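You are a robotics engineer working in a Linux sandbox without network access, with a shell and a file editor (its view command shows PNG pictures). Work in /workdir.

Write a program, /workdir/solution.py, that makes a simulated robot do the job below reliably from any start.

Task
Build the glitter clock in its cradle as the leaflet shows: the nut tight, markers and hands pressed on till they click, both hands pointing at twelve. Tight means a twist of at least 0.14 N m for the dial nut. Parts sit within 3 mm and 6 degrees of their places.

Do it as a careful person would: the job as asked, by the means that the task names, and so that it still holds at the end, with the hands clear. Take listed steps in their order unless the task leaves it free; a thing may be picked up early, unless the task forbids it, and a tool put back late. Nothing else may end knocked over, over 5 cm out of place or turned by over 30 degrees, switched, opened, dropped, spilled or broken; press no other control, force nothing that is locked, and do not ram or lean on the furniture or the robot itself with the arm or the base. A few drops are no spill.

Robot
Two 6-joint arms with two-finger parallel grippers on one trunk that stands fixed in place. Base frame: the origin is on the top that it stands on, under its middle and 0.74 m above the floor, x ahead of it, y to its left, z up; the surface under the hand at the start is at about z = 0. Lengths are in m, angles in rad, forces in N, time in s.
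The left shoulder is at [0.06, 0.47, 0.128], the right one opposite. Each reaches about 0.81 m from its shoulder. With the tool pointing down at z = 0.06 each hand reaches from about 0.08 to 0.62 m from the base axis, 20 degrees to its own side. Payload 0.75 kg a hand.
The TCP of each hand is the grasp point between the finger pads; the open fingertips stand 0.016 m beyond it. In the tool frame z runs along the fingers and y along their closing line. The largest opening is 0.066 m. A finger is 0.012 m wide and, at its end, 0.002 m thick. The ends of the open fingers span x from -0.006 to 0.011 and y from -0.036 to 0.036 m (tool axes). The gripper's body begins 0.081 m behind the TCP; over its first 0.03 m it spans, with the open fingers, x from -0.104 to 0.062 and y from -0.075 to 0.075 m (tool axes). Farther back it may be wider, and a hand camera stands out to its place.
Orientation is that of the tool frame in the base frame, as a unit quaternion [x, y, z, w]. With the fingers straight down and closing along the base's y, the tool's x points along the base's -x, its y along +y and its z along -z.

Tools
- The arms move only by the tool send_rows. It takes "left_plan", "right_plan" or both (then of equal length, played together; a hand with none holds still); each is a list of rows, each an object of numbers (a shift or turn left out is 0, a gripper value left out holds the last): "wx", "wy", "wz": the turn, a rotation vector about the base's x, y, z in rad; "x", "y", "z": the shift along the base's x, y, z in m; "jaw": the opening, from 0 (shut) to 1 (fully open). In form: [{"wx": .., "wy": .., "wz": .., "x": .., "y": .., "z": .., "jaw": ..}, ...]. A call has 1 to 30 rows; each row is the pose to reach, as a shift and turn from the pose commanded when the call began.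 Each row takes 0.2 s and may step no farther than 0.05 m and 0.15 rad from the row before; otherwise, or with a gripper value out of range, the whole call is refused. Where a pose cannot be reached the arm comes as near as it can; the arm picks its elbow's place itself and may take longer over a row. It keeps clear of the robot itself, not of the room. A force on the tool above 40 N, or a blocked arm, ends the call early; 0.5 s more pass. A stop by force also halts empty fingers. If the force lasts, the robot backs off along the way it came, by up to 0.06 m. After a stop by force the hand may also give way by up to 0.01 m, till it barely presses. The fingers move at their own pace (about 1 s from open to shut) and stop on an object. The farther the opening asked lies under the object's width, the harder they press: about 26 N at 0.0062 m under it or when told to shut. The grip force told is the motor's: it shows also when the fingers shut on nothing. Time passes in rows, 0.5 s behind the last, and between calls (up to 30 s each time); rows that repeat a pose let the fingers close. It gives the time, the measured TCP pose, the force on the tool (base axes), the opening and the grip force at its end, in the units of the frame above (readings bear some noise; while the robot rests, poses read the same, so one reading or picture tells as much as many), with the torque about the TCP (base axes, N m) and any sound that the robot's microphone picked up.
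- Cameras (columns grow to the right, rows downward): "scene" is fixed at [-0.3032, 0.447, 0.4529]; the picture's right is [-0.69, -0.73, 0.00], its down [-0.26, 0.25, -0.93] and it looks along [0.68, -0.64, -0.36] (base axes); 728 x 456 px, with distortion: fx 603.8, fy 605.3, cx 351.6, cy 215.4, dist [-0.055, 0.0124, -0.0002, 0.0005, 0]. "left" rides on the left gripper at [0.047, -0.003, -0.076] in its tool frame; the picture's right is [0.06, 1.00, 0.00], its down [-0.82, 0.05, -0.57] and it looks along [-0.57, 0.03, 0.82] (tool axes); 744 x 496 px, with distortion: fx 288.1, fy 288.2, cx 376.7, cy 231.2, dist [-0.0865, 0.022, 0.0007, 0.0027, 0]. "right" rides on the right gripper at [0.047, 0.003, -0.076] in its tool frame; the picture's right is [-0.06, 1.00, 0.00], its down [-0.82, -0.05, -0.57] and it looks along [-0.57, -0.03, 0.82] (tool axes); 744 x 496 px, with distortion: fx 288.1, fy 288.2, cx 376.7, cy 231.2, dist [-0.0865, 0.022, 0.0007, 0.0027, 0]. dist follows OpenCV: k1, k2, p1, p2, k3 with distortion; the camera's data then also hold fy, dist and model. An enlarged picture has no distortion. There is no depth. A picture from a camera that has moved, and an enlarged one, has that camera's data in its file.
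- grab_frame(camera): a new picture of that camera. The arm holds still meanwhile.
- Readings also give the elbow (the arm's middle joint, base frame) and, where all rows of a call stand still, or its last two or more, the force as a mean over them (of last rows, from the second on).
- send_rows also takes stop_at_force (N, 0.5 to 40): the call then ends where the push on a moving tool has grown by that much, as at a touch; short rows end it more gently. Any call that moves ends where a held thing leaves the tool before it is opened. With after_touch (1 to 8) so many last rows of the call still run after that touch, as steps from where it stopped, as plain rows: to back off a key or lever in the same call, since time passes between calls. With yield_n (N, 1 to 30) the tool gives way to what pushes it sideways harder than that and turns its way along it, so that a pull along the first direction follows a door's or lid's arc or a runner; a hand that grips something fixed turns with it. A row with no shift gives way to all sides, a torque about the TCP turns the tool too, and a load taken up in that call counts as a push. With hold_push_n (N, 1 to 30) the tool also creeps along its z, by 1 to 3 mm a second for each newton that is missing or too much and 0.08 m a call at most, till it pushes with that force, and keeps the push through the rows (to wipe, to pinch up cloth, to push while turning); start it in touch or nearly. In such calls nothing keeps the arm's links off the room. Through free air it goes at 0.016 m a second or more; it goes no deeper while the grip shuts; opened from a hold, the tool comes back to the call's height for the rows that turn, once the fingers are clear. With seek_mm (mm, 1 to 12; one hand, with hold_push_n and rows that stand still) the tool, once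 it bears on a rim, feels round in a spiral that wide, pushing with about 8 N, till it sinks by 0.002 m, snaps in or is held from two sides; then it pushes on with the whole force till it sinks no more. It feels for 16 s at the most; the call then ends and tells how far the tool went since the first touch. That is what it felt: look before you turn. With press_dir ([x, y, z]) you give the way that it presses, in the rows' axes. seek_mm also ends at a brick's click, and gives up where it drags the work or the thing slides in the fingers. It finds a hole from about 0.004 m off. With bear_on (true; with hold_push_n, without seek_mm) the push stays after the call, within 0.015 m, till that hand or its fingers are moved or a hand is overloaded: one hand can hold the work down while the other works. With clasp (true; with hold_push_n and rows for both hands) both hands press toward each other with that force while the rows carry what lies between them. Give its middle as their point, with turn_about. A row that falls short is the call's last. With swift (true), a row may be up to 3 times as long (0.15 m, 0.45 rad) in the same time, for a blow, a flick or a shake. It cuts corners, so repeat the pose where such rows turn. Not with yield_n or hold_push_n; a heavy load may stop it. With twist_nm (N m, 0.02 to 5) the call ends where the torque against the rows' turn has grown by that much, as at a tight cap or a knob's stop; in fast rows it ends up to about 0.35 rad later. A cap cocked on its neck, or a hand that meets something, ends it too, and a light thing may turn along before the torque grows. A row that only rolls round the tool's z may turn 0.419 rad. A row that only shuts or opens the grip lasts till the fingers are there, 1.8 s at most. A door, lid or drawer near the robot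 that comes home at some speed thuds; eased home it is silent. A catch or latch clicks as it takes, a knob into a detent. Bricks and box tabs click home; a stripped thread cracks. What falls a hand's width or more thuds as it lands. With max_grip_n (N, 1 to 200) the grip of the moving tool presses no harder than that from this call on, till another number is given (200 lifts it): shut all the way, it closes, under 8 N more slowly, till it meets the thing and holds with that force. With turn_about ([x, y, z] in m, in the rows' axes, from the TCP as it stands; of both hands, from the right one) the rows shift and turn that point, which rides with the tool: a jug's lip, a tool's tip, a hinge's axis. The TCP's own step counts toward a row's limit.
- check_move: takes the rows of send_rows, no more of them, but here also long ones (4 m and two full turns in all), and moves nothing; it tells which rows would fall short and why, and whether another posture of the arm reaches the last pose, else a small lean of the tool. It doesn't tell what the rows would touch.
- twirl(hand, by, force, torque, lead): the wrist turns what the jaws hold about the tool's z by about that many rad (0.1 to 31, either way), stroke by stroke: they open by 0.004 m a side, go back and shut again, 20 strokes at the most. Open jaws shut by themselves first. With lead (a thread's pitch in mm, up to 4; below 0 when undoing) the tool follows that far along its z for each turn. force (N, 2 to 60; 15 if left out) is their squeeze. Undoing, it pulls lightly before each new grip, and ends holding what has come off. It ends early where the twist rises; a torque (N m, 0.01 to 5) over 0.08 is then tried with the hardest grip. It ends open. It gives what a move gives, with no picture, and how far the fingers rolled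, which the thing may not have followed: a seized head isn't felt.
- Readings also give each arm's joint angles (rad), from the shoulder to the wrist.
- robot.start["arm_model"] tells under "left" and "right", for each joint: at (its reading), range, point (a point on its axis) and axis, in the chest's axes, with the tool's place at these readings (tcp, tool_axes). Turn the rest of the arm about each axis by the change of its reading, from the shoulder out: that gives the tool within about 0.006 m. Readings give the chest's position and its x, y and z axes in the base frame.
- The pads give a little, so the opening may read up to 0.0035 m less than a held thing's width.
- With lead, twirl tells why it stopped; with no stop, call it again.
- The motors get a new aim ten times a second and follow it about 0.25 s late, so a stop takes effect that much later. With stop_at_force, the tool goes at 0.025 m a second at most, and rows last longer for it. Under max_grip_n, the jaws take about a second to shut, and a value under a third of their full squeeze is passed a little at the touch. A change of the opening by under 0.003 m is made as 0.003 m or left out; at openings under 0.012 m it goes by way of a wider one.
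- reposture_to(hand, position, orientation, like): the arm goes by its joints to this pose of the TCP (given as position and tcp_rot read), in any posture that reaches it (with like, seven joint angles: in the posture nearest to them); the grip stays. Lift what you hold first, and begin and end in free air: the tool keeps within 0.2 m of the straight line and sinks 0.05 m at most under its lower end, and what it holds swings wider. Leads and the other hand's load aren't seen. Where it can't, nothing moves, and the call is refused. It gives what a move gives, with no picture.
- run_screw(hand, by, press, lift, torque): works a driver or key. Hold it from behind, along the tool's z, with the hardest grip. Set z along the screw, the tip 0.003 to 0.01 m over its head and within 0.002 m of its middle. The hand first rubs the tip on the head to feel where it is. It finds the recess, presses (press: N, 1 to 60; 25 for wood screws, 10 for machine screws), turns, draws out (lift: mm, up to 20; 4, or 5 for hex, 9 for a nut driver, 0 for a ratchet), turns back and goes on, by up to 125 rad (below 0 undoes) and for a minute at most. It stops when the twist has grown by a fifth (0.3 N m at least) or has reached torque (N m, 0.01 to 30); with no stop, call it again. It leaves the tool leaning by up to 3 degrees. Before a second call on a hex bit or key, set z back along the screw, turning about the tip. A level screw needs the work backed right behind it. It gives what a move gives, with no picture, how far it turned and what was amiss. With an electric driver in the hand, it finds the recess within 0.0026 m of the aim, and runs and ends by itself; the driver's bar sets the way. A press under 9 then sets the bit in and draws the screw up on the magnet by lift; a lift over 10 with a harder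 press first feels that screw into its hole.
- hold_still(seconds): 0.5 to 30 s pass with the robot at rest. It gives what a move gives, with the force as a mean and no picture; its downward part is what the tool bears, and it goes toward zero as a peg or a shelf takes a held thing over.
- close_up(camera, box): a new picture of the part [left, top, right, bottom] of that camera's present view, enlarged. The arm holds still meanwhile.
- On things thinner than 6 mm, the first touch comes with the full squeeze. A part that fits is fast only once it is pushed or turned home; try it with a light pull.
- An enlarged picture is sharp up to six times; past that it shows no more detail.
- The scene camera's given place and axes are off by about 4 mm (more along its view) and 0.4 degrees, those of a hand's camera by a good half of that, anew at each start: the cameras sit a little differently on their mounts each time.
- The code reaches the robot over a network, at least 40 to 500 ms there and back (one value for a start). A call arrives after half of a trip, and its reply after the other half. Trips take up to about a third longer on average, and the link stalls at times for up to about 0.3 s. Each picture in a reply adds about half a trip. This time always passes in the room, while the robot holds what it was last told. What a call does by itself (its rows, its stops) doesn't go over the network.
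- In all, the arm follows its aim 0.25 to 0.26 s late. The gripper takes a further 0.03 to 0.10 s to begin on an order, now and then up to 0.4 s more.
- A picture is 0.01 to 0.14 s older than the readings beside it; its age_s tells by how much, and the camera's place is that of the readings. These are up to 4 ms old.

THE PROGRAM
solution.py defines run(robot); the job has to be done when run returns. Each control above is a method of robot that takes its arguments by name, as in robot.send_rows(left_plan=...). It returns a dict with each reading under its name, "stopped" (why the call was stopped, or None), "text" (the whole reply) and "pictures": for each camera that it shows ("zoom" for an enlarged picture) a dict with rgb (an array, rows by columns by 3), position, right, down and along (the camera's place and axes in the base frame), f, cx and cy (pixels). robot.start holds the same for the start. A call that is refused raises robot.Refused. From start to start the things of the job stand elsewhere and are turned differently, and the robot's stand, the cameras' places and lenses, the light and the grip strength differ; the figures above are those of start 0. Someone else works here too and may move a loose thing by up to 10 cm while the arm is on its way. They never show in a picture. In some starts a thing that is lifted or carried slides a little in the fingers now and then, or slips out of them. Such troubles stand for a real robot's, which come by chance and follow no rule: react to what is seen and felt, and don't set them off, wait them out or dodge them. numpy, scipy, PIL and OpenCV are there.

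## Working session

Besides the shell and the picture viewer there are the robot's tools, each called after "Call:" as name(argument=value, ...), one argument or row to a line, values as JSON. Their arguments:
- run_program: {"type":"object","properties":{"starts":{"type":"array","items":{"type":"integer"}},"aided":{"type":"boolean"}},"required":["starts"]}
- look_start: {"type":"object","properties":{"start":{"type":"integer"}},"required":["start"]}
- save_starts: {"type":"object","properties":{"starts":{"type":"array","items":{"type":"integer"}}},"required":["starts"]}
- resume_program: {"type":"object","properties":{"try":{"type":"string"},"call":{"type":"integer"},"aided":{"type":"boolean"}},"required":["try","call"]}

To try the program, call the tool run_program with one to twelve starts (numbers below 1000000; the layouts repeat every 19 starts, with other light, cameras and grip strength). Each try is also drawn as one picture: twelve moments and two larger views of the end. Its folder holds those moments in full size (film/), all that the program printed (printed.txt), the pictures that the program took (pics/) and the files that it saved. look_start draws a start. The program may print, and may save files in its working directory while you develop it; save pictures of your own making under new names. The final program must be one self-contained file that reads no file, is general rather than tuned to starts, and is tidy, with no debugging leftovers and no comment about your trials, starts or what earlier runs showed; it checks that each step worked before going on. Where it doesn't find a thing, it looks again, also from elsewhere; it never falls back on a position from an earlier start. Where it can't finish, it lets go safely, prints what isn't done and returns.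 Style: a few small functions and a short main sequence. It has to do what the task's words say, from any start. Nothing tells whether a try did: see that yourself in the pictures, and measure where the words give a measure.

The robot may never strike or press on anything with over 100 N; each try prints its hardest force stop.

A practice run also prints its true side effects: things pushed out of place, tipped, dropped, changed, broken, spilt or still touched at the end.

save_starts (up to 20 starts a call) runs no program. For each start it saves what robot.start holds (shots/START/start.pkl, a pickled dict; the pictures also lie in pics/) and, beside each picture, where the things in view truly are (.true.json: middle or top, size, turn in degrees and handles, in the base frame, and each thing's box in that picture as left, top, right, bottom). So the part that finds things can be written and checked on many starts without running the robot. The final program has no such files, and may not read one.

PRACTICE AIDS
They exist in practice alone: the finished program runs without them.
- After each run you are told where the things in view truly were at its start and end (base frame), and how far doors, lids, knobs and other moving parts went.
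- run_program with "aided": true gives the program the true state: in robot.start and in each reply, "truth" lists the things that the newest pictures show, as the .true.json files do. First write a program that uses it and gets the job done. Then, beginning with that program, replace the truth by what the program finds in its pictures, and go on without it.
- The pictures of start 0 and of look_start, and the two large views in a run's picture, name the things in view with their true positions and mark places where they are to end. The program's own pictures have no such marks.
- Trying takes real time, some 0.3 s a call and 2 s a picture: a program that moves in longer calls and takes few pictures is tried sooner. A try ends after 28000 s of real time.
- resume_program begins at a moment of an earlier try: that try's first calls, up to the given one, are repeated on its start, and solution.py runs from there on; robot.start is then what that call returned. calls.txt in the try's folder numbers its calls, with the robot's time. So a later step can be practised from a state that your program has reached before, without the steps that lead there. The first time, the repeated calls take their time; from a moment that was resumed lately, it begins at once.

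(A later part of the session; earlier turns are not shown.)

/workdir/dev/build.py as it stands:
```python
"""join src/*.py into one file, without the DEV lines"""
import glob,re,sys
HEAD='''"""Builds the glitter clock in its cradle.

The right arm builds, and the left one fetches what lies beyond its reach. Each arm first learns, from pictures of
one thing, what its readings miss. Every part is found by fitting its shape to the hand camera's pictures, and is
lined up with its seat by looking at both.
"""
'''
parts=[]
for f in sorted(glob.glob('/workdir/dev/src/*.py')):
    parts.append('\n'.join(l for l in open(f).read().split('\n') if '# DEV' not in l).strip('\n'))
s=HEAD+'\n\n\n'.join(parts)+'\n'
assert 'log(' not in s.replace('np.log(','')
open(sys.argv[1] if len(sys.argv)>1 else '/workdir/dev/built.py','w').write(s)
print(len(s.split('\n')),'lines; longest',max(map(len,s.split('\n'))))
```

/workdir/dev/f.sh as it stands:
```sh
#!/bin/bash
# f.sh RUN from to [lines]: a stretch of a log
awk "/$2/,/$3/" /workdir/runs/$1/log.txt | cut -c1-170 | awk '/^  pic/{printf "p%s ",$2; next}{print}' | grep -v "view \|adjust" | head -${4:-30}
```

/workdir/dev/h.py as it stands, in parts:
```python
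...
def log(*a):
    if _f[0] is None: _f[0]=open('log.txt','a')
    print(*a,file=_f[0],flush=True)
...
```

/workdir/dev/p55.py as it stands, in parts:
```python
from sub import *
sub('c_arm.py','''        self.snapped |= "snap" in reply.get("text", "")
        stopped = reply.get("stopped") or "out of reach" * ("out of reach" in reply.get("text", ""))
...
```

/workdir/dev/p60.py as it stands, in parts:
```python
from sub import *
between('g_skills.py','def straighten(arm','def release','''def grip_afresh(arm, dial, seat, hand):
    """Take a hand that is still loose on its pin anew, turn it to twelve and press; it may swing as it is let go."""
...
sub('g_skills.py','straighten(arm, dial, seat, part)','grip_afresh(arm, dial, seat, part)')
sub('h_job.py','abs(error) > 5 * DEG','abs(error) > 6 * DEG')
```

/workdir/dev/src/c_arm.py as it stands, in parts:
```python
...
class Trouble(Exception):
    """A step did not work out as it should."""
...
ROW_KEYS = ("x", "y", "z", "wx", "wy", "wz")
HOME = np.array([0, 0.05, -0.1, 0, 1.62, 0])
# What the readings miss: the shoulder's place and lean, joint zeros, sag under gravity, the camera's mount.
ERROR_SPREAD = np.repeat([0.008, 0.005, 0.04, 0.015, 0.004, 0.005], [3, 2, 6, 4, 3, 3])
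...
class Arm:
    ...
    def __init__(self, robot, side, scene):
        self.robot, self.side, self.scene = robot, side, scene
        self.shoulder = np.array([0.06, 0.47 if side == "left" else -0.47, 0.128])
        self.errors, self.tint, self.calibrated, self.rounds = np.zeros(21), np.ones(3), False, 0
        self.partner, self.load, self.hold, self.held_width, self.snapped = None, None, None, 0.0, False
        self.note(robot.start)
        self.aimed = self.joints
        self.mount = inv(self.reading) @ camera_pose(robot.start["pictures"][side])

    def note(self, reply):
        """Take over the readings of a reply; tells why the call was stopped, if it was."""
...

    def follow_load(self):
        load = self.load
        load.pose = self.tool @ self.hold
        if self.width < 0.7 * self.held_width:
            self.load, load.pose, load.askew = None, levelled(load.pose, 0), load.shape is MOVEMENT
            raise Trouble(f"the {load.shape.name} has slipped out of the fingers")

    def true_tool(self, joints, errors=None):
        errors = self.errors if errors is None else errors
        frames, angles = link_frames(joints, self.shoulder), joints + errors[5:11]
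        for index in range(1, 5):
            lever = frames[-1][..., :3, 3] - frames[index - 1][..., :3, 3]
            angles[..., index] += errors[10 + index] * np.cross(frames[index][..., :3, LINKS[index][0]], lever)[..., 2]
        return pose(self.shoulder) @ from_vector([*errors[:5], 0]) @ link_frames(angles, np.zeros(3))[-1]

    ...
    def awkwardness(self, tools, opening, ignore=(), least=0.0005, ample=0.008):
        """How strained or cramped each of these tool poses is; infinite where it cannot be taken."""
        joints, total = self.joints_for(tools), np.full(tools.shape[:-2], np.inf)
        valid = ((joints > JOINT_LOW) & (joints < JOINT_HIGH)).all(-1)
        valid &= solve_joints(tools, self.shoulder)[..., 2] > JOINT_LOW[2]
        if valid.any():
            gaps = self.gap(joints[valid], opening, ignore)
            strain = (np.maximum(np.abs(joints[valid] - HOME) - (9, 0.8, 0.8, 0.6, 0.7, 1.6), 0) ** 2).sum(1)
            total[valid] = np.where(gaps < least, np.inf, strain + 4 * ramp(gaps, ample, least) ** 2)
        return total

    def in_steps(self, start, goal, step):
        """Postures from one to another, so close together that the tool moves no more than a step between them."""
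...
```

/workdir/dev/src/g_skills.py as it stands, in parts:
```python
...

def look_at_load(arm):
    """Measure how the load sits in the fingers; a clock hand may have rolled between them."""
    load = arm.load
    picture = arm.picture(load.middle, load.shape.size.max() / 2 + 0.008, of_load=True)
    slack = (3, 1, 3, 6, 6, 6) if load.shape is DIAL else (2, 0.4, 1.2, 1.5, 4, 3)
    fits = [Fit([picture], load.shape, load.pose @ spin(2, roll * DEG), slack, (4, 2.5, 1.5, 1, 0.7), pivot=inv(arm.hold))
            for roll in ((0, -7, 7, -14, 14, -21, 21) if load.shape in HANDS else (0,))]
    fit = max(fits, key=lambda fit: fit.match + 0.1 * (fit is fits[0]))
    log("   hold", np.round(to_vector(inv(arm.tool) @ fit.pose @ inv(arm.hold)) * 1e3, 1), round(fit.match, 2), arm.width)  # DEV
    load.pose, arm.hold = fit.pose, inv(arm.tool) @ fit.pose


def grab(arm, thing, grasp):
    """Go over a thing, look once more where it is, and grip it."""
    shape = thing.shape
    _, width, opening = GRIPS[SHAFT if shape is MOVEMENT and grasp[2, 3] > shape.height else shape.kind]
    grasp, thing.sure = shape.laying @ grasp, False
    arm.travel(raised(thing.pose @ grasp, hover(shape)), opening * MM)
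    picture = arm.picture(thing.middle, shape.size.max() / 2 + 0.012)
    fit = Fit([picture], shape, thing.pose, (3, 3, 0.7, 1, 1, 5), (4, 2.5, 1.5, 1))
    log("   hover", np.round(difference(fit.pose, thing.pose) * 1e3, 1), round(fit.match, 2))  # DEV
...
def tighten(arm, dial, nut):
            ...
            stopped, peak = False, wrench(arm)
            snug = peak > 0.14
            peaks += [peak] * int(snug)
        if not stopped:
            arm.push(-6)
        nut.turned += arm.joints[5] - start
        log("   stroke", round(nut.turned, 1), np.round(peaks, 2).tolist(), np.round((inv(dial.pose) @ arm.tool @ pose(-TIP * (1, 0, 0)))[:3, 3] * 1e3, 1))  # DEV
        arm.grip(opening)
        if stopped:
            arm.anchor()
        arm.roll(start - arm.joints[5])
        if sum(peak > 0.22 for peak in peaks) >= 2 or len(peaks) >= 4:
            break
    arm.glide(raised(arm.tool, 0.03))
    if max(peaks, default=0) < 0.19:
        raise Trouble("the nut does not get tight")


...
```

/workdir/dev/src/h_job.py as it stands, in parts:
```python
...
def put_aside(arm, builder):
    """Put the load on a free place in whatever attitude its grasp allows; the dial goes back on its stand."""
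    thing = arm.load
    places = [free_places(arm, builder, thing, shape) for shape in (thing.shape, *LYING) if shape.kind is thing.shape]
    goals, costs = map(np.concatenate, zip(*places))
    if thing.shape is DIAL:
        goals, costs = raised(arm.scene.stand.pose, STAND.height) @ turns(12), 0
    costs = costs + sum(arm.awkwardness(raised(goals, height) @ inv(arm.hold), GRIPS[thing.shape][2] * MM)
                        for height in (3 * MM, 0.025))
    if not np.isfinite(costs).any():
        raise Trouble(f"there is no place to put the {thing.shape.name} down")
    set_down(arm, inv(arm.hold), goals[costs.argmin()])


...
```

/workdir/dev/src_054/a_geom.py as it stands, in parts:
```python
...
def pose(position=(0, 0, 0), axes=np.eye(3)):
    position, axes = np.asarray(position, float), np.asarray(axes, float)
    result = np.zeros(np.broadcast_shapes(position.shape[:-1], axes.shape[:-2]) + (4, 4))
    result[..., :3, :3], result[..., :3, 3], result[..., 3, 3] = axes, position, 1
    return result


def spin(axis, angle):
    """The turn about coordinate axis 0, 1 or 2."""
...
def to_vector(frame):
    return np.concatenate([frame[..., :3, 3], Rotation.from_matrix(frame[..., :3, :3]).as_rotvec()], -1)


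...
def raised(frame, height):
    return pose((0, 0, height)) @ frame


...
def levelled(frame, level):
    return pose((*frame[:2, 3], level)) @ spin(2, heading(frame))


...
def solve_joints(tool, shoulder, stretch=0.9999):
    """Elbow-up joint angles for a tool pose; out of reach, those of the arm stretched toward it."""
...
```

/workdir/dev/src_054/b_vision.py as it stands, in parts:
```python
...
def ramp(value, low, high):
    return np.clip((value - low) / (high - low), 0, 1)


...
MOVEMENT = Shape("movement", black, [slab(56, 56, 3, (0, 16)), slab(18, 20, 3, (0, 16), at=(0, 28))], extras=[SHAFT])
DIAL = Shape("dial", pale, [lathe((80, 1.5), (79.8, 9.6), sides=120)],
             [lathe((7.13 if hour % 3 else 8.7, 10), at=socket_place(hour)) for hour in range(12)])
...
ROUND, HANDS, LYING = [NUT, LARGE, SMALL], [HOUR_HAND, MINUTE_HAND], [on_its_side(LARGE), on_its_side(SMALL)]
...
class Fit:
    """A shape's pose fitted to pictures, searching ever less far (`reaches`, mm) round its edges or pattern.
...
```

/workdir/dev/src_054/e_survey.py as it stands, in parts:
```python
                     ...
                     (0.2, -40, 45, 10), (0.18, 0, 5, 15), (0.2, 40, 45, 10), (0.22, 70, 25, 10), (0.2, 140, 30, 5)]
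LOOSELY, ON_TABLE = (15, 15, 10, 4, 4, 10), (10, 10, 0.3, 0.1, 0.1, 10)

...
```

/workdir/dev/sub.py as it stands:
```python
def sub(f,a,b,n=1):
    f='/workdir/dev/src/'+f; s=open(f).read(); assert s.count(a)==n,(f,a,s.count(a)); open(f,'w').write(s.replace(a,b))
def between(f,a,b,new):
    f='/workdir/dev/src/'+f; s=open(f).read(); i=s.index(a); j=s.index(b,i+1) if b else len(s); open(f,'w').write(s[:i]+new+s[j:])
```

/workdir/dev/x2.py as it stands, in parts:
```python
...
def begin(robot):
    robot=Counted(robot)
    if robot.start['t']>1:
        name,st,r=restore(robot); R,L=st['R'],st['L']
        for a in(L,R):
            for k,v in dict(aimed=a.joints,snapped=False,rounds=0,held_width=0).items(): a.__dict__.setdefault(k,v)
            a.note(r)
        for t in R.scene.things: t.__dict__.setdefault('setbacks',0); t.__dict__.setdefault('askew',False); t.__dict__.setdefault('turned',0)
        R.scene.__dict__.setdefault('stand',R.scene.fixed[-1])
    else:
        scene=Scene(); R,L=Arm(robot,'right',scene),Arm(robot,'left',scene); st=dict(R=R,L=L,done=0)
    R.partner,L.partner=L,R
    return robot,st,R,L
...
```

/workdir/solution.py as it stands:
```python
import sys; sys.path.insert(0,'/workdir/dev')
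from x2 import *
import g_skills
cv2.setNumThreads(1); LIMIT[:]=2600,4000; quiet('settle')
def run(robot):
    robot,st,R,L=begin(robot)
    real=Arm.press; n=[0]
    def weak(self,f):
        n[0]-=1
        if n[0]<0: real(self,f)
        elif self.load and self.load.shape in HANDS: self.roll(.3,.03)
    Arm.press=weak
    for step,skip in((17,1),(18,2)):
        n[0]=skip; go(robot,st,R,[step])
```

```bash
cd /workdir; r=$(ls runs | tail -1); echo $r; dev/f.sh $r "RESTORED" "xxx" 80 | grep -v "sight\|recognise\|down" | cut -c1-130
```

```text
062_start25
RESTORED /workdir/dev/cp/054_start25_s16.npy 0.0007000000000000617
STEP the hour hand 0 t 1567.4 call 875
  examined hour hand [373.6  -7.3   5.1] 66 0.81
  plan hour hand right 2.7 1.9
p5    hover [ -0.3  -0.1   0.1   1.7   1.7  -1.0] 0.76
   gripped 0.0148 [  0.2   1.1  -0.3   0.4  -6.1   4.3]
p6    hold [  0.3   0.0  -0.0   3.7   0.7 -28.0] 0.98 0.0148
p7    hold [ -0.3  -0.3  -0.2  -1.3   3.2   3.4] 0.74 0.0148
p9    hold [ -0.1   0.2   0.2   1.1   1.9 -27.5] 0.69 0.0148
   lower [  1.5   1.1   4.6   7.7 -11.4   2.6] [ -0.5  -1.5   0.0]
   pressed 0 3.1 False
p11   loose hand [  1.8   0.6   0.5  -0.8   9.4 -123.9] 0.58
  plan hour hand right 1.3 0.6
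p12    hover [  0.2   0.2   0.1   1.6  -0.1  -8.2] 0.53
   gripped 0.0148 [  1.3  -0.3  -0.1   1.7  -0.7   6.2]
p13    hold [  0.4   0.0   0.2   2.5   9.8 -83.5] 0.61 0.0148
  [920 send_rows] None ['heard: snap']
p14   loose hand [  0.6   0.5   0.7  -4.8   4.6  -9.3] 0.84
  plan hour hand right 1.2 0.5
p15 p16   inspected hour hand [  0.3   0.3   0.1 -13.7  -2.1  -6.6] 0.73
  pointing -0.4
  cpu 3.4
CHECKPOINT s17 call 928 t 1659.3
STEP clear 0 t 1659.3 call 928
FINISHED 1663.0 929
STEP the minute hand 0 t 1663.0 call 929
  examined minute hand [346.3  43.3   4.8] -103 0.65
  plan minute hand right 2.5 2.1
p21    hover [  0.1  -0.1   0.1  -0.2   0.6   0.9] 0.81
   gripped 0.0148 [ -0.7   0.2  -0.9   0.7   1.6  -6.0]
p22    hold [  0.2   0.2  -0.1  -3.0  -0.2   3.0] 0.92 0.0148
p23    hold [ -0.4   0.2  -0.1   0.1  -8.5  -0.6] 0.73 0.0148
p25    hold [ -0.0  -0.1  -0.3   0.6   1.1   5.6] 0.68 0.0148
   lower [ -0.1  -0.4   0.2   4.8   1.0  -0.6] [  2.2   2.6   1.0]
   pressed 0 5.6 False
p27   loose hand [ -0.0  -0.1   1.1   3.5   3.7 -275.4] 0.59
  plan minute hand right 0.3 0.1
p28    hover [ -0.1  -0.2   0.1   0.5   0.1  -1.9] 0.57
   gripped 0.0148 [  0.0  -0.6   0.5  -2.3   1.7   3.5]
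p29    hold [  0.4   0.4  -0.0  -0.4   4.1  -8.9] 0.47 0.0148
p30   loose hand [  0.3   0.2   1.2   0.8   5.0 -242.1] 0.52
  plan minute hand right 0.4 0.1
p31    hover [  0.1  -0.1   0.1   0.5   0.1   1.6] 0.58
   gripped 0.0148 [ -0.1  -0.6   0.6   1.1  -4.1   3.6]
p32    hold [  0.5   0.5   0.0  -0.1   0.3   6.5] 0.45 0.0148
  [983 send_rows] None ['heard: snap']
p33   loose hand [ -0.7  -1.3   0.2   4.0  -4.2   3.6] 0.56
  plan minute hand right 0.8 0.6
p34 p35   inspected minute hand [ -0.6  -1.2  -0.4  -6.0  13.8   8.3] 0.49
  pointing 0.5
  cpu 4.6
CHECKPOINT s18 call 991 t 1773.0
STEP clear 0 t 1773.0 call 991
FINISHED 1776.9 992
```

```bash
cd /workdir/dev; cp -r src src_062; python3 build.py /workdir/solution.py; cd /workdir; python3 -c "
import ast,builtins,sys
s=open('solution.py').read(); t=ast.parse(s)
import runpy; g=runpy.run_path('solution.py')
names={n.id for n in ast.walk(t) if isinstance(n,ast.Name) and isinstance(n.ctx,ast.Load)}
stored={n.id for n in ast.walk(t) if isinstance(n,ast.Name) and isinstance(n.ctx,ast.Store)}|{a.arg for a in ast.walk(t) if isinstance(a,ast.arg)}|{f.name for f in ast.walk(t) if isinstance(f,(ast.FunctionDef,ast.ClassDef))}|{h.name for h in ast.walk(t) if isinstance(h,ast.ExceptHandler)}
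print('undefined',names-stored-set(g)-set(dir(builtins)))
print('unused',[k for k in g if k not in names and not k.startswith('__')])
"
```

```text
1798 lines; longest 133
undefined set()
unused ['ON_TABLE', 'run']
```

Call:
run_program(
  starts=[29,30,31,32],
)

```text
start 29: the program ran to its end; ended at 359 s after 196 calls; force stops 0; side effects: none; picture: runs/063_start29/film.png
truly, at the start (base frame, m): clock cradle middle [0.334, -0.226, 0.021], turned -78.0 degrees; clock movement middle [0.13, -0.27, 0.024], turned 152.0 degrees; glitter clock dial middle [0.293, -0.423, 0.05], turned -95.0 degrees; dial nut middle [0.37, -0.06, 0.005], turned 30.0 degrees; small hour marker middle [0.163, 0.079, 0.012], turned -90.0 degrees; small hour marker middle [0.208, 0.034, 0.012], turned -90.0 degrees; large hour marker middle [0.208, 0.079, 0.012], turned -90.0 degrees; small hour marker middle [0.331, 0.081, 0.007], turned 170.0 degrees; small hour marker middle [0.163, -0.011, 0.012], turned -90.0 degrees; large hour marker middle [0.208, -0.056, 0.012], turned -90.0 degrees; small hour marker middle [0.209, -0.171, 0.007], turned -72.0 degrees; small hour marker middle [0.208, -0.011, 0.012], turned -90.0 degrees; large hour marker middle [0.309, -0.048, 0.008], turned -48.0 degrees; small hour marker middle [0.253, 0.079, 0.012], turned -90.0 degrees; small hour marker middle [0.219, -0.118, 0.007], turned 111.0 degrees; large hour marker middle [0.103, 0.041, 0.008], turned 109.0 degrees
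truly, at the end (base frame, m): clock cradle middle [0.334, -0.226, 0.021], turned -78.0 degrees; clock movement middle [0.075, 0.046, 0.024], turned 141.0 degrees; glitter clock dial middle [0.293, -0.423, 0.05], turned -95.0 degrees; dial nut middle [0.37, -0.06, 0.005], turned 30.0 degrees; small hour marker middle [0.165, 0.073, 0.013], turned -94.0 degrees; small hour marker middle [0.208, 0.033, 0.012], turned -90.0 degrees; large hour marker middle [0.208, 0.078, 0.012], turned -90.0 degrees; small hour marker middle [0.331, 0.081, 0.007], turned 170.0 degrees; small hour marker middle [0.163, -0.012, 0.012], turned -90.0 degrees; large hour marker middle [0.208, -0.057, 0.012], turned -90.0 degrees; small hour marker middle [0.209, -0.171, 0.007], turned -72.0 degrees; small hour marker middle [0.208, -0.012, 0.012], turned -90.0 degrees; large hour marker middle [0.309, -0.048, 0.008], turned -48.0 degrees; small hour marker middle [0.253, 0.078, 0.012], turned -90.0 degrees; small hour marker middle [0.219, -0.118, 0.007], turned 111.0 degrees; large hour marker middle [0.058, 0.001, 0.008], turned 128.0 degrees
Trouble with the movement: the movement has slipped out of the fingers
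Trouble with the movement: the movement cannot be made out
Trouble with the movement: the right arm was stopped on its way: out of reach
Trouble with the movement: the right arm was stopped on its way: out of reach
Trouble with the movement: the right arm was stopped on its way: out of reach
Trouble with the movement: the right arm was stopped on its way: out of reach
Not done: the movement, the dial, putting on the nut, tightening the nut, the marker at 12, the marker at 3, the marker at 6, the marker at 9, the marker at 1, the marker at 2, the marker at 4, the marker at 5, the marker at 7, the marker at 8, the marker at 10, the marker at 11, the hour hand, the minute hand

start 30: the program ran to its end; ended at 1798 s after 975 calls; force stops 0; side effects: none; picture: runs/063_start30/film.png
truly, at the start (base frame, m): clock cradle middle [0.368, -0.194, 0.021], turned -90.0 degrees; clock movement middle [0.207, -0.298, 0.024], turned 171.0 degrees; glitter clock dial middle [0.389, -0.427, 0.05], turned -95.0 degrees; dial nut middle [0.419, -0.083, 0.005], turned -99.0 degrees; small hour marker middle [0.131, 0.056, 0.007], turned -178.0 degrees; small hour marker middle [0.308, 0.033, 0.012], turned -90.0 degrees; large hour marker middle [0.308, 0.078, 0.012], turned -90.0 degrees; small hour marker middle [0.353, 0.033, 0.012], turned -90.0 degrees; small hour marker middle [0.151, -0.015, 0.007], turned 36.0 degrees; large hour marker middle [0.308, -0.057, 0.012], turned -90.0 degrees; small hour marker middle [0.127, -0.145, 0.007], turned -74.0 degrees; small hour marker middle [0.293, -0.036, 0.015], turned 40.0 degrees; large hour marker middle [0.399, 0.011, 0.008], turned -82.0 degrees; small hour marker middle [0.353, 0.078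, 0.012], turned -90.0 degrees; small hour marker middle [0.353, -0.057, 0.012], turned -90.0 degrees; large hour marker middle [0.101, -0.042, 0.008], turned 153.0 degrees
truly, at the end (base frame, m): clock cradle middle [0.366, -0.196, 0.021], turned -91.0 degrees; clock movement middle [0.371, -0.196, 0.053], turned -91.0 degrees; glitter clock dial middle [0.367, -0.196, 0.047], turned -91.0 degrees; dial nut middle [0.366, -0.196, 0.056], turned -86.0 degrees; small hour marker middle [0.332, -0.252, 0.055], turned -75.0 degrees; small hour marker middle [0.335, -0.138, 0.055], turned 120.0 degrees; large hour marker middle [0.368, -0.13, 0.055], turned -120.0 degrees; small hour marker middle [0.401, -0.139, 0.055], turned 75.0 degrees; small hour marker middle [0.398, -0.254, 0.055], turned -52.0 degrees; large hour marker middle [0.365, -0.262, 0.055], turned 163.0 degrees; small hour marker middle [0.423, -0.23, 0.055], turned -1.0 degrees; small hour marker middle [0.31, -0.162, 0.055], turned 103.0 degrees; large hour marker middle [0.301, -0.194, 0.055], turned -108.0 degrees; small hour marker middle [0.424, -0.164, 0.055], turned 143.0 degrees; small hour marker middle [0.309, -0.228, 0.055], turned -167.0 degrees; large hour marker middle [0.433, -0.197, 0.055], turned -100.0 degrees
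Trouble with the marker at 2: the dial is no longer where it was

start 31: the program ran to its end; ended at 1796 s after 949 calls; force stops 0; side effects: none; picture: runs/063_start31/film.png
truly, at the start (base frame, m): clock cradle middle [0.396, -0.348, 0.021], turned -127.0 degrees; clock movement middle [0.22, -0.295, 0.024], turned 81.0 degrees; glitter clock dial middle [0.297, -0.554, 0.05], turned -103.0 degrees; dial nut middle [0.467, -0.178, 0.005], turned 59.0 degrees; small hour marker middle [0.081, -0.098, 0.007], turned 46.0 degrees; small hour marker middle [0.308, -0.066, 0.012], turned -90.0 degrees; large hour marker middle [0.308, -0.021, 0.012], turned -90.0 degrees; small hour marker middle [0.353, -0.066, 0.012], turned -90.0 degrees; small hour marker middle [0.194, -0.181, 0.007], turned -83.0 degrees; large hour marker middle [0.308, -0.156, 0.012], turned -90.0 degrees; small hour marker middle [0.118, -0.218, 0.007], turned 91.0 degrees; small hour marker middle [0.308, -0.111, 0.012], turned -90.0 degrees; large hour marker middle [0.353, -0.111, 0.012], turned -90.0 degrees; small hour marker middle [0.353, -0.021, 0.012], turned -90.0 degrees; small hour marker middle [0.414, -0.213, 0.007], turned -129.0 degrees; large hour marker middle [0.263, -0.066, 0.012], turned -90.0 degrees
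truly, at the end (base frame, m): clock cradle middle [0.397, -0.346, 0.021], turned -128.0 degrees; clock movement middle [0.4, -0.349, 0.053], turned -128.0 degrees; glitter clock dial middle [0.396, -0.345, 0.047], turned -128.0 degrees; dial nut middle [0.396, -0.346, 0.056], turned 47.0 degrees; small hour marker middle [0.386, -0.411, 0.055], turned -29.0 degrees; small hour marker middle [0.372, -0.284, 0.055], turned 142.0 degrees; large hour marker middle [0.344, -0.305, 0.055], turned 146.0 degrees; small hour marker middle [0.406, -0.28, 0.055], turned 89.0 degrees; small hour marker middle [0.335, -0.37, 0.055], turned 106.0 degrees; large hour marker middle [0.448, -0.386, 0.055], turned -142.0 degrees; small hour marker middle [0.42, -0.407, 0.055], turned 178.0 degrees; small hour marker middle [0.331, -0.336, 0.055], turned -135.0 degrees; large hour marker middle [0.437, -0.294, 0.055], turned 104.0 degrees; small hour marker middle [0.457, -0.321, 0.055], turned -150.0 degrees; small hour marker middle [0.461, -0.355, 0.055], turned 179.0 degrees; large hour marker middle [0.355, -0.397, 0.055], turned -83.0 degrees

start 32: the program ran to its end; ended at 1853 s after 963 calls; force stops 0; side effects: none; picture: runs/063_start32/film.png
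truly, at the start (base frame, m): clock cradle middle [0.268, -0.194, 0.021], turned -90.0 degrees; clock movement middle [0.115, -0.241, 0.024], turned 35.0 degrees; glitter clock dial middle [0.247, -0.398, 0.05], turned -92.0 degrees; dial nut middle [0.371, -0.069, 0.005], turned -77.0 degrees; small hour marker middle [0.128, 0.049, 0.012], turned -90.0 degrees; small hour marker middle [0.172, 0.004, 0.012], turned -90.0 degrees; large hour marker middle [0.173, 0.049, 0.012], turned -90.0 degrees; small hour marker middle [0.217, 0.003, 0.012], turned -90.0 degrees; small hour marker middle [0.127, -0.041, 0.012], turned -90.0 degrees; large hour marker middle [0.172, -0.086, 0.012], turned -90.0 degrees; small hour marker middle [0.127, -0.086, 0.012], turned -90.0 degrees; small hour marker middle [0.172, -0.041, 0.012], turned -90.0 degrees; large hour marker middle [0.217, -0.042, 0.012], turned -90.0 degrees; small hour marker middle [0.315, 0.067, 0.007], turned -75.0 degrees; small hour marker middle [0.316, -0.068, 0.007], turned -91.0 degrees; large hour marker middle [0.127, 0.004, 0.012], turned -90.0 degrees
truly, at the end (base frame, m): clock cradle middle [0.267, -0.192, 0.021], turned -90.0 degrees; clock movement middle [0.271, -0.192, 0.053], turned -90.0 degrees; glitter clock dial middle [0.266, -0.192, 0.047], turned -91.0 degrees; dial nut middle [0.266, -0.192, 0.056], turned 118.0 degrees; small hour marker middle [0.234, -0.135, 0.055], turned -166.0 degrees; small hour marker middle [0.209, -0.225, 0.055], turned 19.0 degrees; large hour marker middle [0.267, -0.127, 0.055], turned 148.0 degrees; small hour marker middle [0.209, -0.159, 0.055], turned -92.0 degrees; small hour marker middle [0.298, -0.25, 0.055], turned -90.0 degrees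; large hour marker middle [0.332, -0.193, 0.055], turned 10.0 degrees; small hour marker middle [0.323, -0.226, 0.055], turned -24.0 degrees; small hour marker middle [0.232, -0.249, 0.055], turned -82.0 degrees; large hour marker middle [0.265, -0.258, 0.055], turned 26.0 degrees; small hour marker middle [0.324, -0.16, 0.055], turned -32.0 degrees; small hour marker middle [0.3, -0.136, 0.055], turned 103.0 degrees; large hour marker middle [0.2, -0.192, 0.055], turned -54.0 degrees
```

View /workdir/runs/063_start29/film.png

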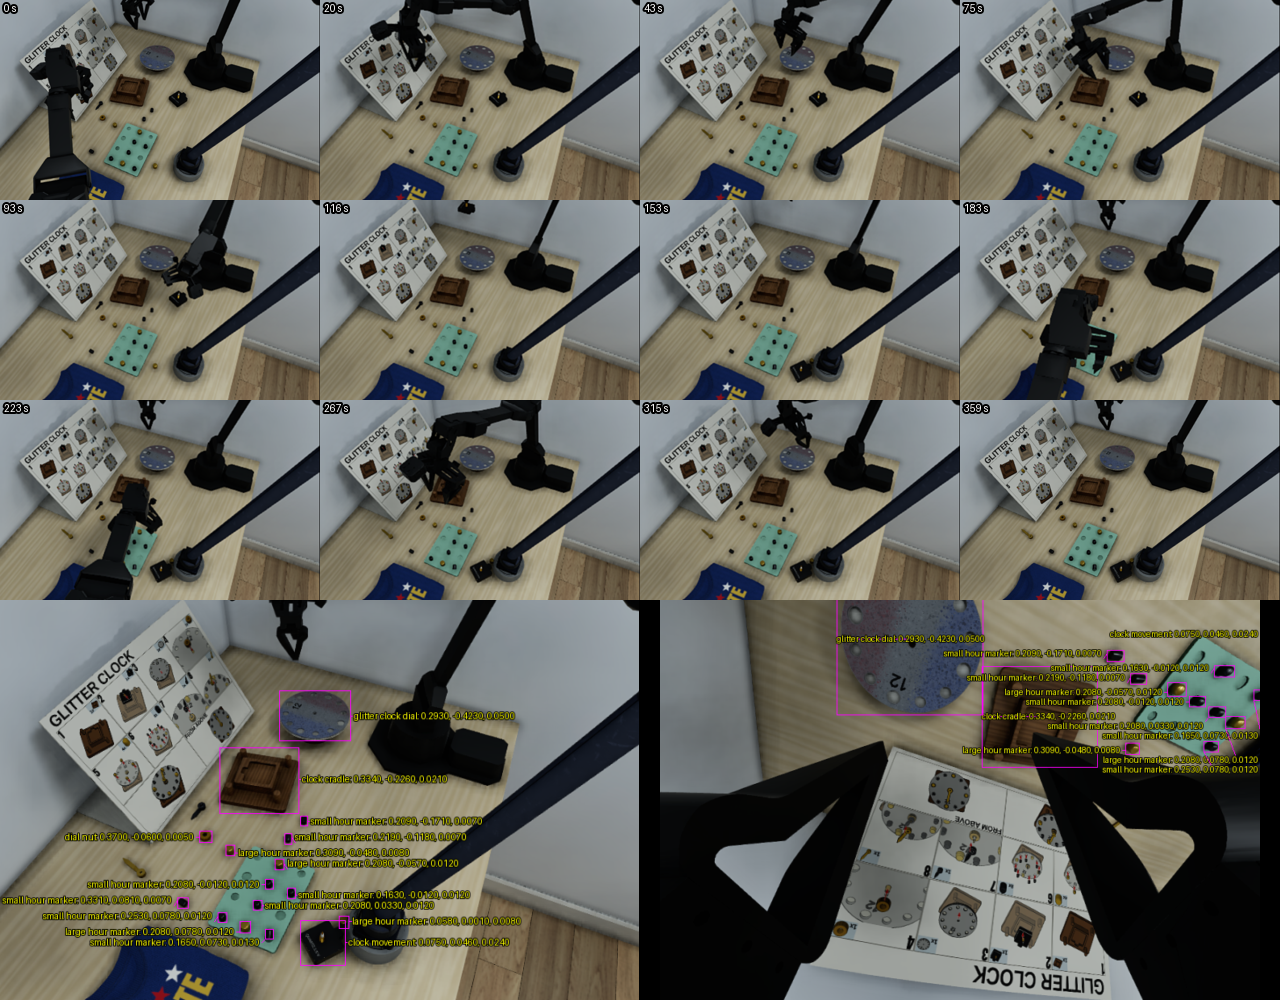

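```bash
cd /workdir/runs/063_start29; ls . film; ls pics | wc -l; ls pics | tail -150 | grep png | tr '\n' ' '; sed -n '60,135p' calls.txt | awk '{printf "%s:%s:%s ",$1,$2,substr($4,1,5)}'
```

```text
.:
calls.txt
film
film.png
pics
printed.txt
solution.py

film:
00_0s.png
01_20s.png
02_43s.png
03_75s.png
04_93s.png
05_116s.png
06_153s.png
07_183s.png
08_223s.png
09_267s.png
10_315s.png
11_359s.png
184
038_zoom.png 040_zoom.png 043_zoom.png 045_zoom.png 049_right.png 050_zoom.png 053_right.png 054_zoom.png 057_right.png 058_zoom.png 062_right.png 063_zoom.png 066_zoom.png 075_right.png 077_right.png 079_right.png 082_right.png 084_right.png 086_right.png 089_right.png 091_right.png 094_zoom.png 096_zoom.png 098_zoom.png 102_right.png 104_right.png 106_right.png 109_right.png 111_right.png 113_right.png 115_right.png 118_right.png 122_left.png 124_left.png 126_left.png 128_zoom.png 131_zoom.png 133_zoom.png 135_zoom.png 137_zoom.png 140_zoom.png 142_zoom.png 144_zoom.png 146_zoom.png 149_zoom.png 151_left.png 153_left.png 155_left.png 161_right.png 164_right.png 166_right.png 168_right.png 170_right.png 172_right.png 174_right.png 177_right.png 181_right.png 184_right.png 186_right.png 188_right.png 190_right.png 192_right.png 194_right.png 197_right.png 201_right.png 203_right.png 206_right.png 208_right.png 210_right.png 212_right.png 214_right.png 216_right.png 220_left.png 222_left.png 224_left.png 60:115.9:grab_ 61:118.0:send_ 62:118.1:grab_ 63:121.0:send_ 64:121.1:grab_ 65:123.4:send_ 66:123.5:grab_ 67:125.8:send_ 68:125.9:grab_ 69:128.8:send_ 70:128.9:grab_ 71:131.0:send_ 72:131.1:grab_ 73:133.2:send_ 74:133.3:grab_ 75:138.7:send_ 76:138.8:close 77:142.2:send_ 78:142.3:close 79:145.4:send_ 80:145.5:close 81:153.4:send_ 82:154.4:send_ 83:154.6:grab_ 84:156.6:send_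 85:156.8:grab_ 86:159.7:send_ 87:159.8:grab_ 88:162.1:send_ 89:162.2:grab_ 90:164.4:send_ 91:164.5:grab_ 92:167.4:send_ 93:167.6:grab_ 94:169.6:send_ 95:169.8:grab_ 96:171.8:send_ 97:171.9:grab_ 98:179.6:send_ 99:183.3:send_ 100:183.4:grab_ 101:185.4:send_ 102:185.5:grab_ 103:188.0:send_ 104:188.1:grab_ 105:191.8:send_ 106:191.9:close 107:195.2:send_ 108:195.3:close 109:197.7:send_ 110:197.8:close 111:201.6:send_ 112:201.7:close 113:205.2:send_ 114:205.3:close 115:209.6:send_ 116:209.7:close 117:214.8:send_ 118:214.9:close 119:217.1:send_ 120:217.2:close 121:219.6:send_ 122:219.7:close 123:223.4:send_ 124:223.5:close 125:228.7:send_ 126:228.8:grab_ 127:230.9:send_ 128:231.0:grab_ 129:233.5:send_ 130:233.6:grab_ 131:237.1:send_ 132:241.8:send_ 133:246.8:send_ 134:249.2:send_ 135:249.4:grab_ 
```

```bash
cd /workdir/runs/063_start29; sed -n '48,61p' calls.txt; python3 - <<'EOF'
import cv2,numpy as np
ims=[cv2.resize(cv2.imread(f'pics/{n}.png'),(496,330)) for n in '063_zoom 066_zoom 075_right 077_right 079_right 082_right 084_right 086_right 089_right'.split()]
cv2.imwrite('/tmp/m1.png',np.vstack([np.hstack(ims[i:i+3]) for i in (0,3,6)]))
EOF
```

```text
48 93.4 s send_rows
49 94.4 s send_rows
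50 94.5 s grab_frame
51 94.9 s close_up
52 99.2 s send_rows
53 99.3 s close_up
54 102.0 s send_rows
55 104.2 s send_rows
56 106.4 s send_rows
57 108.5 s send_rows
58 111.5 s send_rows
59 115.8 s send_rows
60 115.9 s grab_frame
61 118.0 s send_rows
```

View /tmp/m1.png

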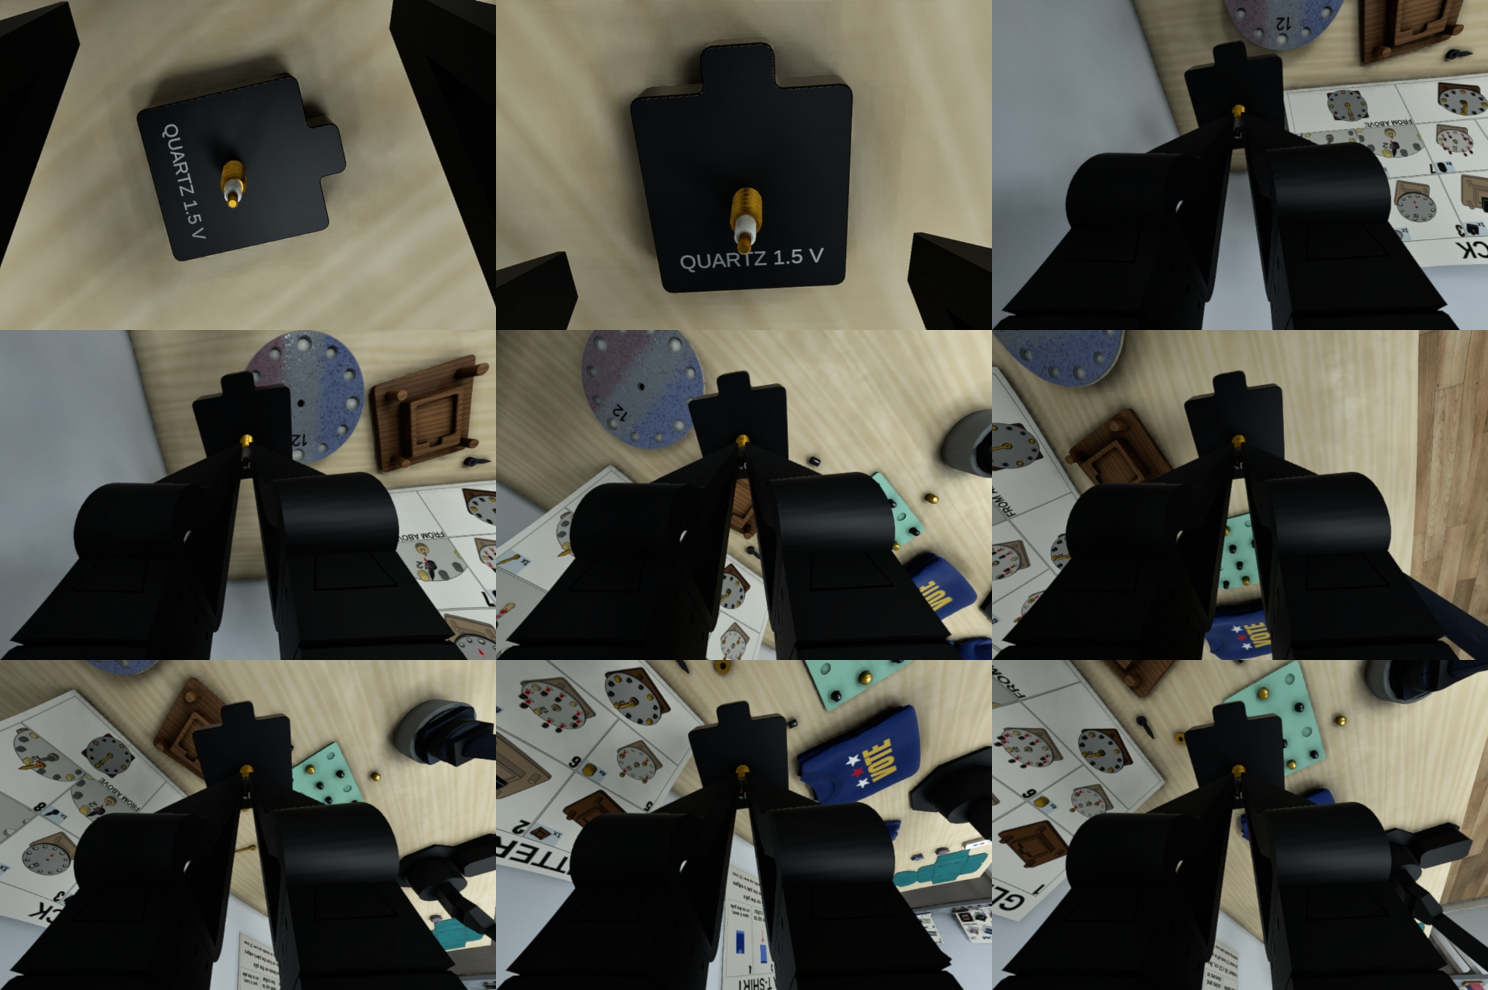

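```bash
cd /workdir/dev; cat > p61.py <<'EOF'
from sub import *
between('c_arm.py','    def follow_load(self):','    def true_tool','''    def follow_load(self):
        """Move the load along with the hand. When the movement slips, the fingers may catch it again by its shaft."""
        load = self.load
        load.pose = self.tool @ self.hold
        if self.width < 0.7 * self.held_width:
            self.width = self.held_width = self.robot.hold_still(seconds=1.5)[self.side + "_width"]
            if self.width > 1.5 * MM:
                self.hold = pose((0, 0, 0.025 * (load.shape is MOVEMENT))) @ self.hold
            else:
                self.load, load.pose, load.askew = None, levelled(load.pose, 0), load.shape is MOVEMENT
            raise Trouble(f"the {load.shape.name} has slipped {'in' if self.load else 'out of'} the fingers")

''')
between('g_skills.py','def look_at_load','def grab','''def look_at_load(arm):
    """Measure how the load sits in the fingers; a clock hand may have rolled in them, the movement slid down."""
    load, guesses = arm.load, [arm.load.pose]
    if load.shape in HANDS:
        guesses.extend(load.pose @ spin(2, np.array([-21, -14, -7, 7, 14, 21]) * DEG))
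    if load.shape is MOVEMENT:
        guesses.extend(raised(load.pose, height * MM) for height in range(-16, 17, 4))
    picture = arm.picture(load.middle, load.shape.size.max() / 2 + 0.008, of_load=True)
    slack = (3, 1, 3, 6, 6, 6) if load.shape is DIAL else (2, 0.4, 1.2, 1.5, 4, 3)
    fits = [Fit([picture], load.shape, guess, slack, (4, 2.5, 1.5, 1, 0.7), pivot=inv(arm.hold)) for guess in guesses]
    fit = max(fits, key=lambda fit: fit.match + 0.1 * (fit is fits[0]))
    log("   hold", np.round(to_vector(inv(arm.tool) @ fit.pose @ inv(arm.hold)) * 1e3, 1), round(fit.match, 2), arm.width)  # DEV
    load.pose, arm.hold = fit.pose, inv(arm.tool) @ fit.pose


''')
sub('h_job.py','''    thing = arm.load
    places = ''','''    thing = arm.load
    look_at_load(arm)
    places = ''')
sub('c_arm.py','''        if stopped:
            raise Trouble(f"the {self.side} arm was stopped on its way''','''        if stopped:
            self.shunned.append(tool)
            raise Trouble(f"the {self.side} arm was stopped on its way''')
sub('c_arm.py','''        valid &= solve_joints(tools, self.shoulder)[..., 2] > JOINT_LOW[2]
''','''        valid &= solve_joints(tools, self.shoulder)[..., 2] > JOINT_LOW[2]
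''')
sub('c_arm.py','''            total[valid] = np.where(gaps < least, np.inf, strain + 4 * ramp(gaps, ample, least) ** 2)
''','''            total[valid] = np.where(gaps < least, np.inf, strain + 4 * ramp(gaps, ample, least) ** 2)
        for tool in self.shunned:
            total += 20 * ramp(norm((tools - tool) @ WRIST, axis=-1), 0.1, 0.03)
''')
sub('c_arm.py','''        self.note(robot.start)
        self.aimed''','''        self.shunned = []
        self.note(robot.start)
        self.aimed''')
sub('c_arm.py','''        """How strained or cramped each of these tool poses is; infinite where it cannot be taken."""''',
'''        """How strained, cramped or near to a pose that failed each of these tool poses is; infinite if impossible."""''')
sub('c_arm.py','''HOME = np.array([0, 0.05, -0.1, 0, 1.62, 0])
''','''HOME, WRIST = np.array([0, 0.05, -0.1, 0, 1.62, 0]), np.array([-0.05, 0, -0.15, 1])
''')
sub('e_survey.py','LOOSELY, ON_TABLE = (15, 15, 10, 4, 4, 10), (10, 10, 0.3, 0.1, 0.1, 10)','LOOSELY = (15, 15, 10, 4, 4, 10)')
EOF
python3 p61.py; sed -i 's/snapped=False,rounds=0/snapped=False,shunned=[],rounds=0/' x2.py; grep -n "sight" ../runs/054_start26/log.txt | awk '$(NF-1)<0.3' ; grep -B1 -n "sight.* 0\.[012][0-9]* [0-9]*$" ../runs/054_start2[2-9]/log.txt ../runs/054_start19/log.txt| cut -c1-150 | head -30
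```

```text
436:   sight [  0.3  -0.1  -0.2   0.6   0.0 -14.0] 0.22 13
440:   sight [  0.1  -0.1  -0.2   0.5  -0.0   0.3] 0.09 5
../runs/054_start23/log.txt-692-  pic 271 call 868 t 1573.0
../runs/054_start23/log.txt:693:   sight [ -0.0   0.1   0.1   0.3   0.3  -0.9] 0.29 39
--
../runs/054_start24/log.txt-669-  pic 270 call 926 t 1971.8
../runs/054_start24/log.txt:670:   sight [ -0.3  -0.1  -0.2  -1.9  -1.6  -0.5] 0.28 42
--
../runs/054_start25/log.txt-431-  pic 168 call 603 t 1089.4
../runs/054_start25/log.txt:432:   sight [  0.1   0.0  -0.3   1.3   1.2   0.3] 0.21 13
--
../runs/054_start26/log.txt-435-  pic 174 call 595 t 1195.3
../runs/054_start26/log.txt:436:   sight [  0.3  -0.1  -0.2   0.6   0.0 -14.0] 0.22 13
--
../runs/054_start26/log.txt-439-  pic 176 call 598 t 1198.5
../runs/054_start26/log.txt:440:   sight [  0.1  -0.1  -0.2   0.5  -0.0   0.3] 0.09 5
--
../runs/054_start28/log.txt-192-  pic 83 call 274 t 606.0
../runs/054_start28/log.txt:193:   sight [ -0.3   1.2  -0.0   0.2   0.1  12.5] 0.0 1
```

```bash
cd /workdir; ls; ls dev dev/src; wc -l dev/src/*.py; ls runs | tail -20; cat dev/full_stub.py
```

```text
dev
pics
runs
shots
solution.py
start0
dev:
__pycache__
ba_dial.py
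build.py
built.py
clear.pkl
cp
d1.py
dl.py
ev_sight.py
f.sh
fd.py
full_stub.py
h.py
ins.py
ins2.py
lh.py
mont.py
mv.py
o.py
od.py
p55.py
p56.py
p57.py
p58.py
p59.py
p60.py
p61.py
reg.py
s.sh
src
src_051
src_054
src_062
sub.py
sum.txt
t1.py
t10.py
t11.py
t12.py
t2.py
t20.py
t21.py
t22.py
t23.py
t24.py
t25.py
t3.py
t30.py
t31.py
t32.py
t33.py
t34.py
t35.py
t4.py
t5.py
t6.py
t7.py
t8.py
t9.py
tpl.npy
vw.py
x1.py
x2.py

dev/src:
__pycache__
a_geom.py
b_vision.py
c_arm.py
d_scene.py
e_survey.py
f_parts.py
g_skills.py
h_job.py
  111 dev/src/a_geom.py
  366 dev/src/b_vision.py
  274 dev/src/c_arm.py
  157 dev/src/d_scene.py
   96 dev/src/e_survey.py
  229 dev/src/f_parts.py
  338 dev/src/g_skills.py
  270 dev/src/h_job.py
 1841 total
054_start19
054_start21
054_start23
054_start24
054_start25
054_start26
054_start27
054_start28
055_start28
056_start24
057_start28
058_start28
059_start25
060_start27
061_start25
062_start25
063_start29
063_start30
063_start31
063_start32
import sys; sys.path.insert(0,'/workdir/dev')
from x2 import *
cv2.setNumThreads(1); LIMIT[:]=2600,4000; quiet('settle')
def run(robot):
    robot,st,R,L=begin(robot); go(robot,st,R)
```

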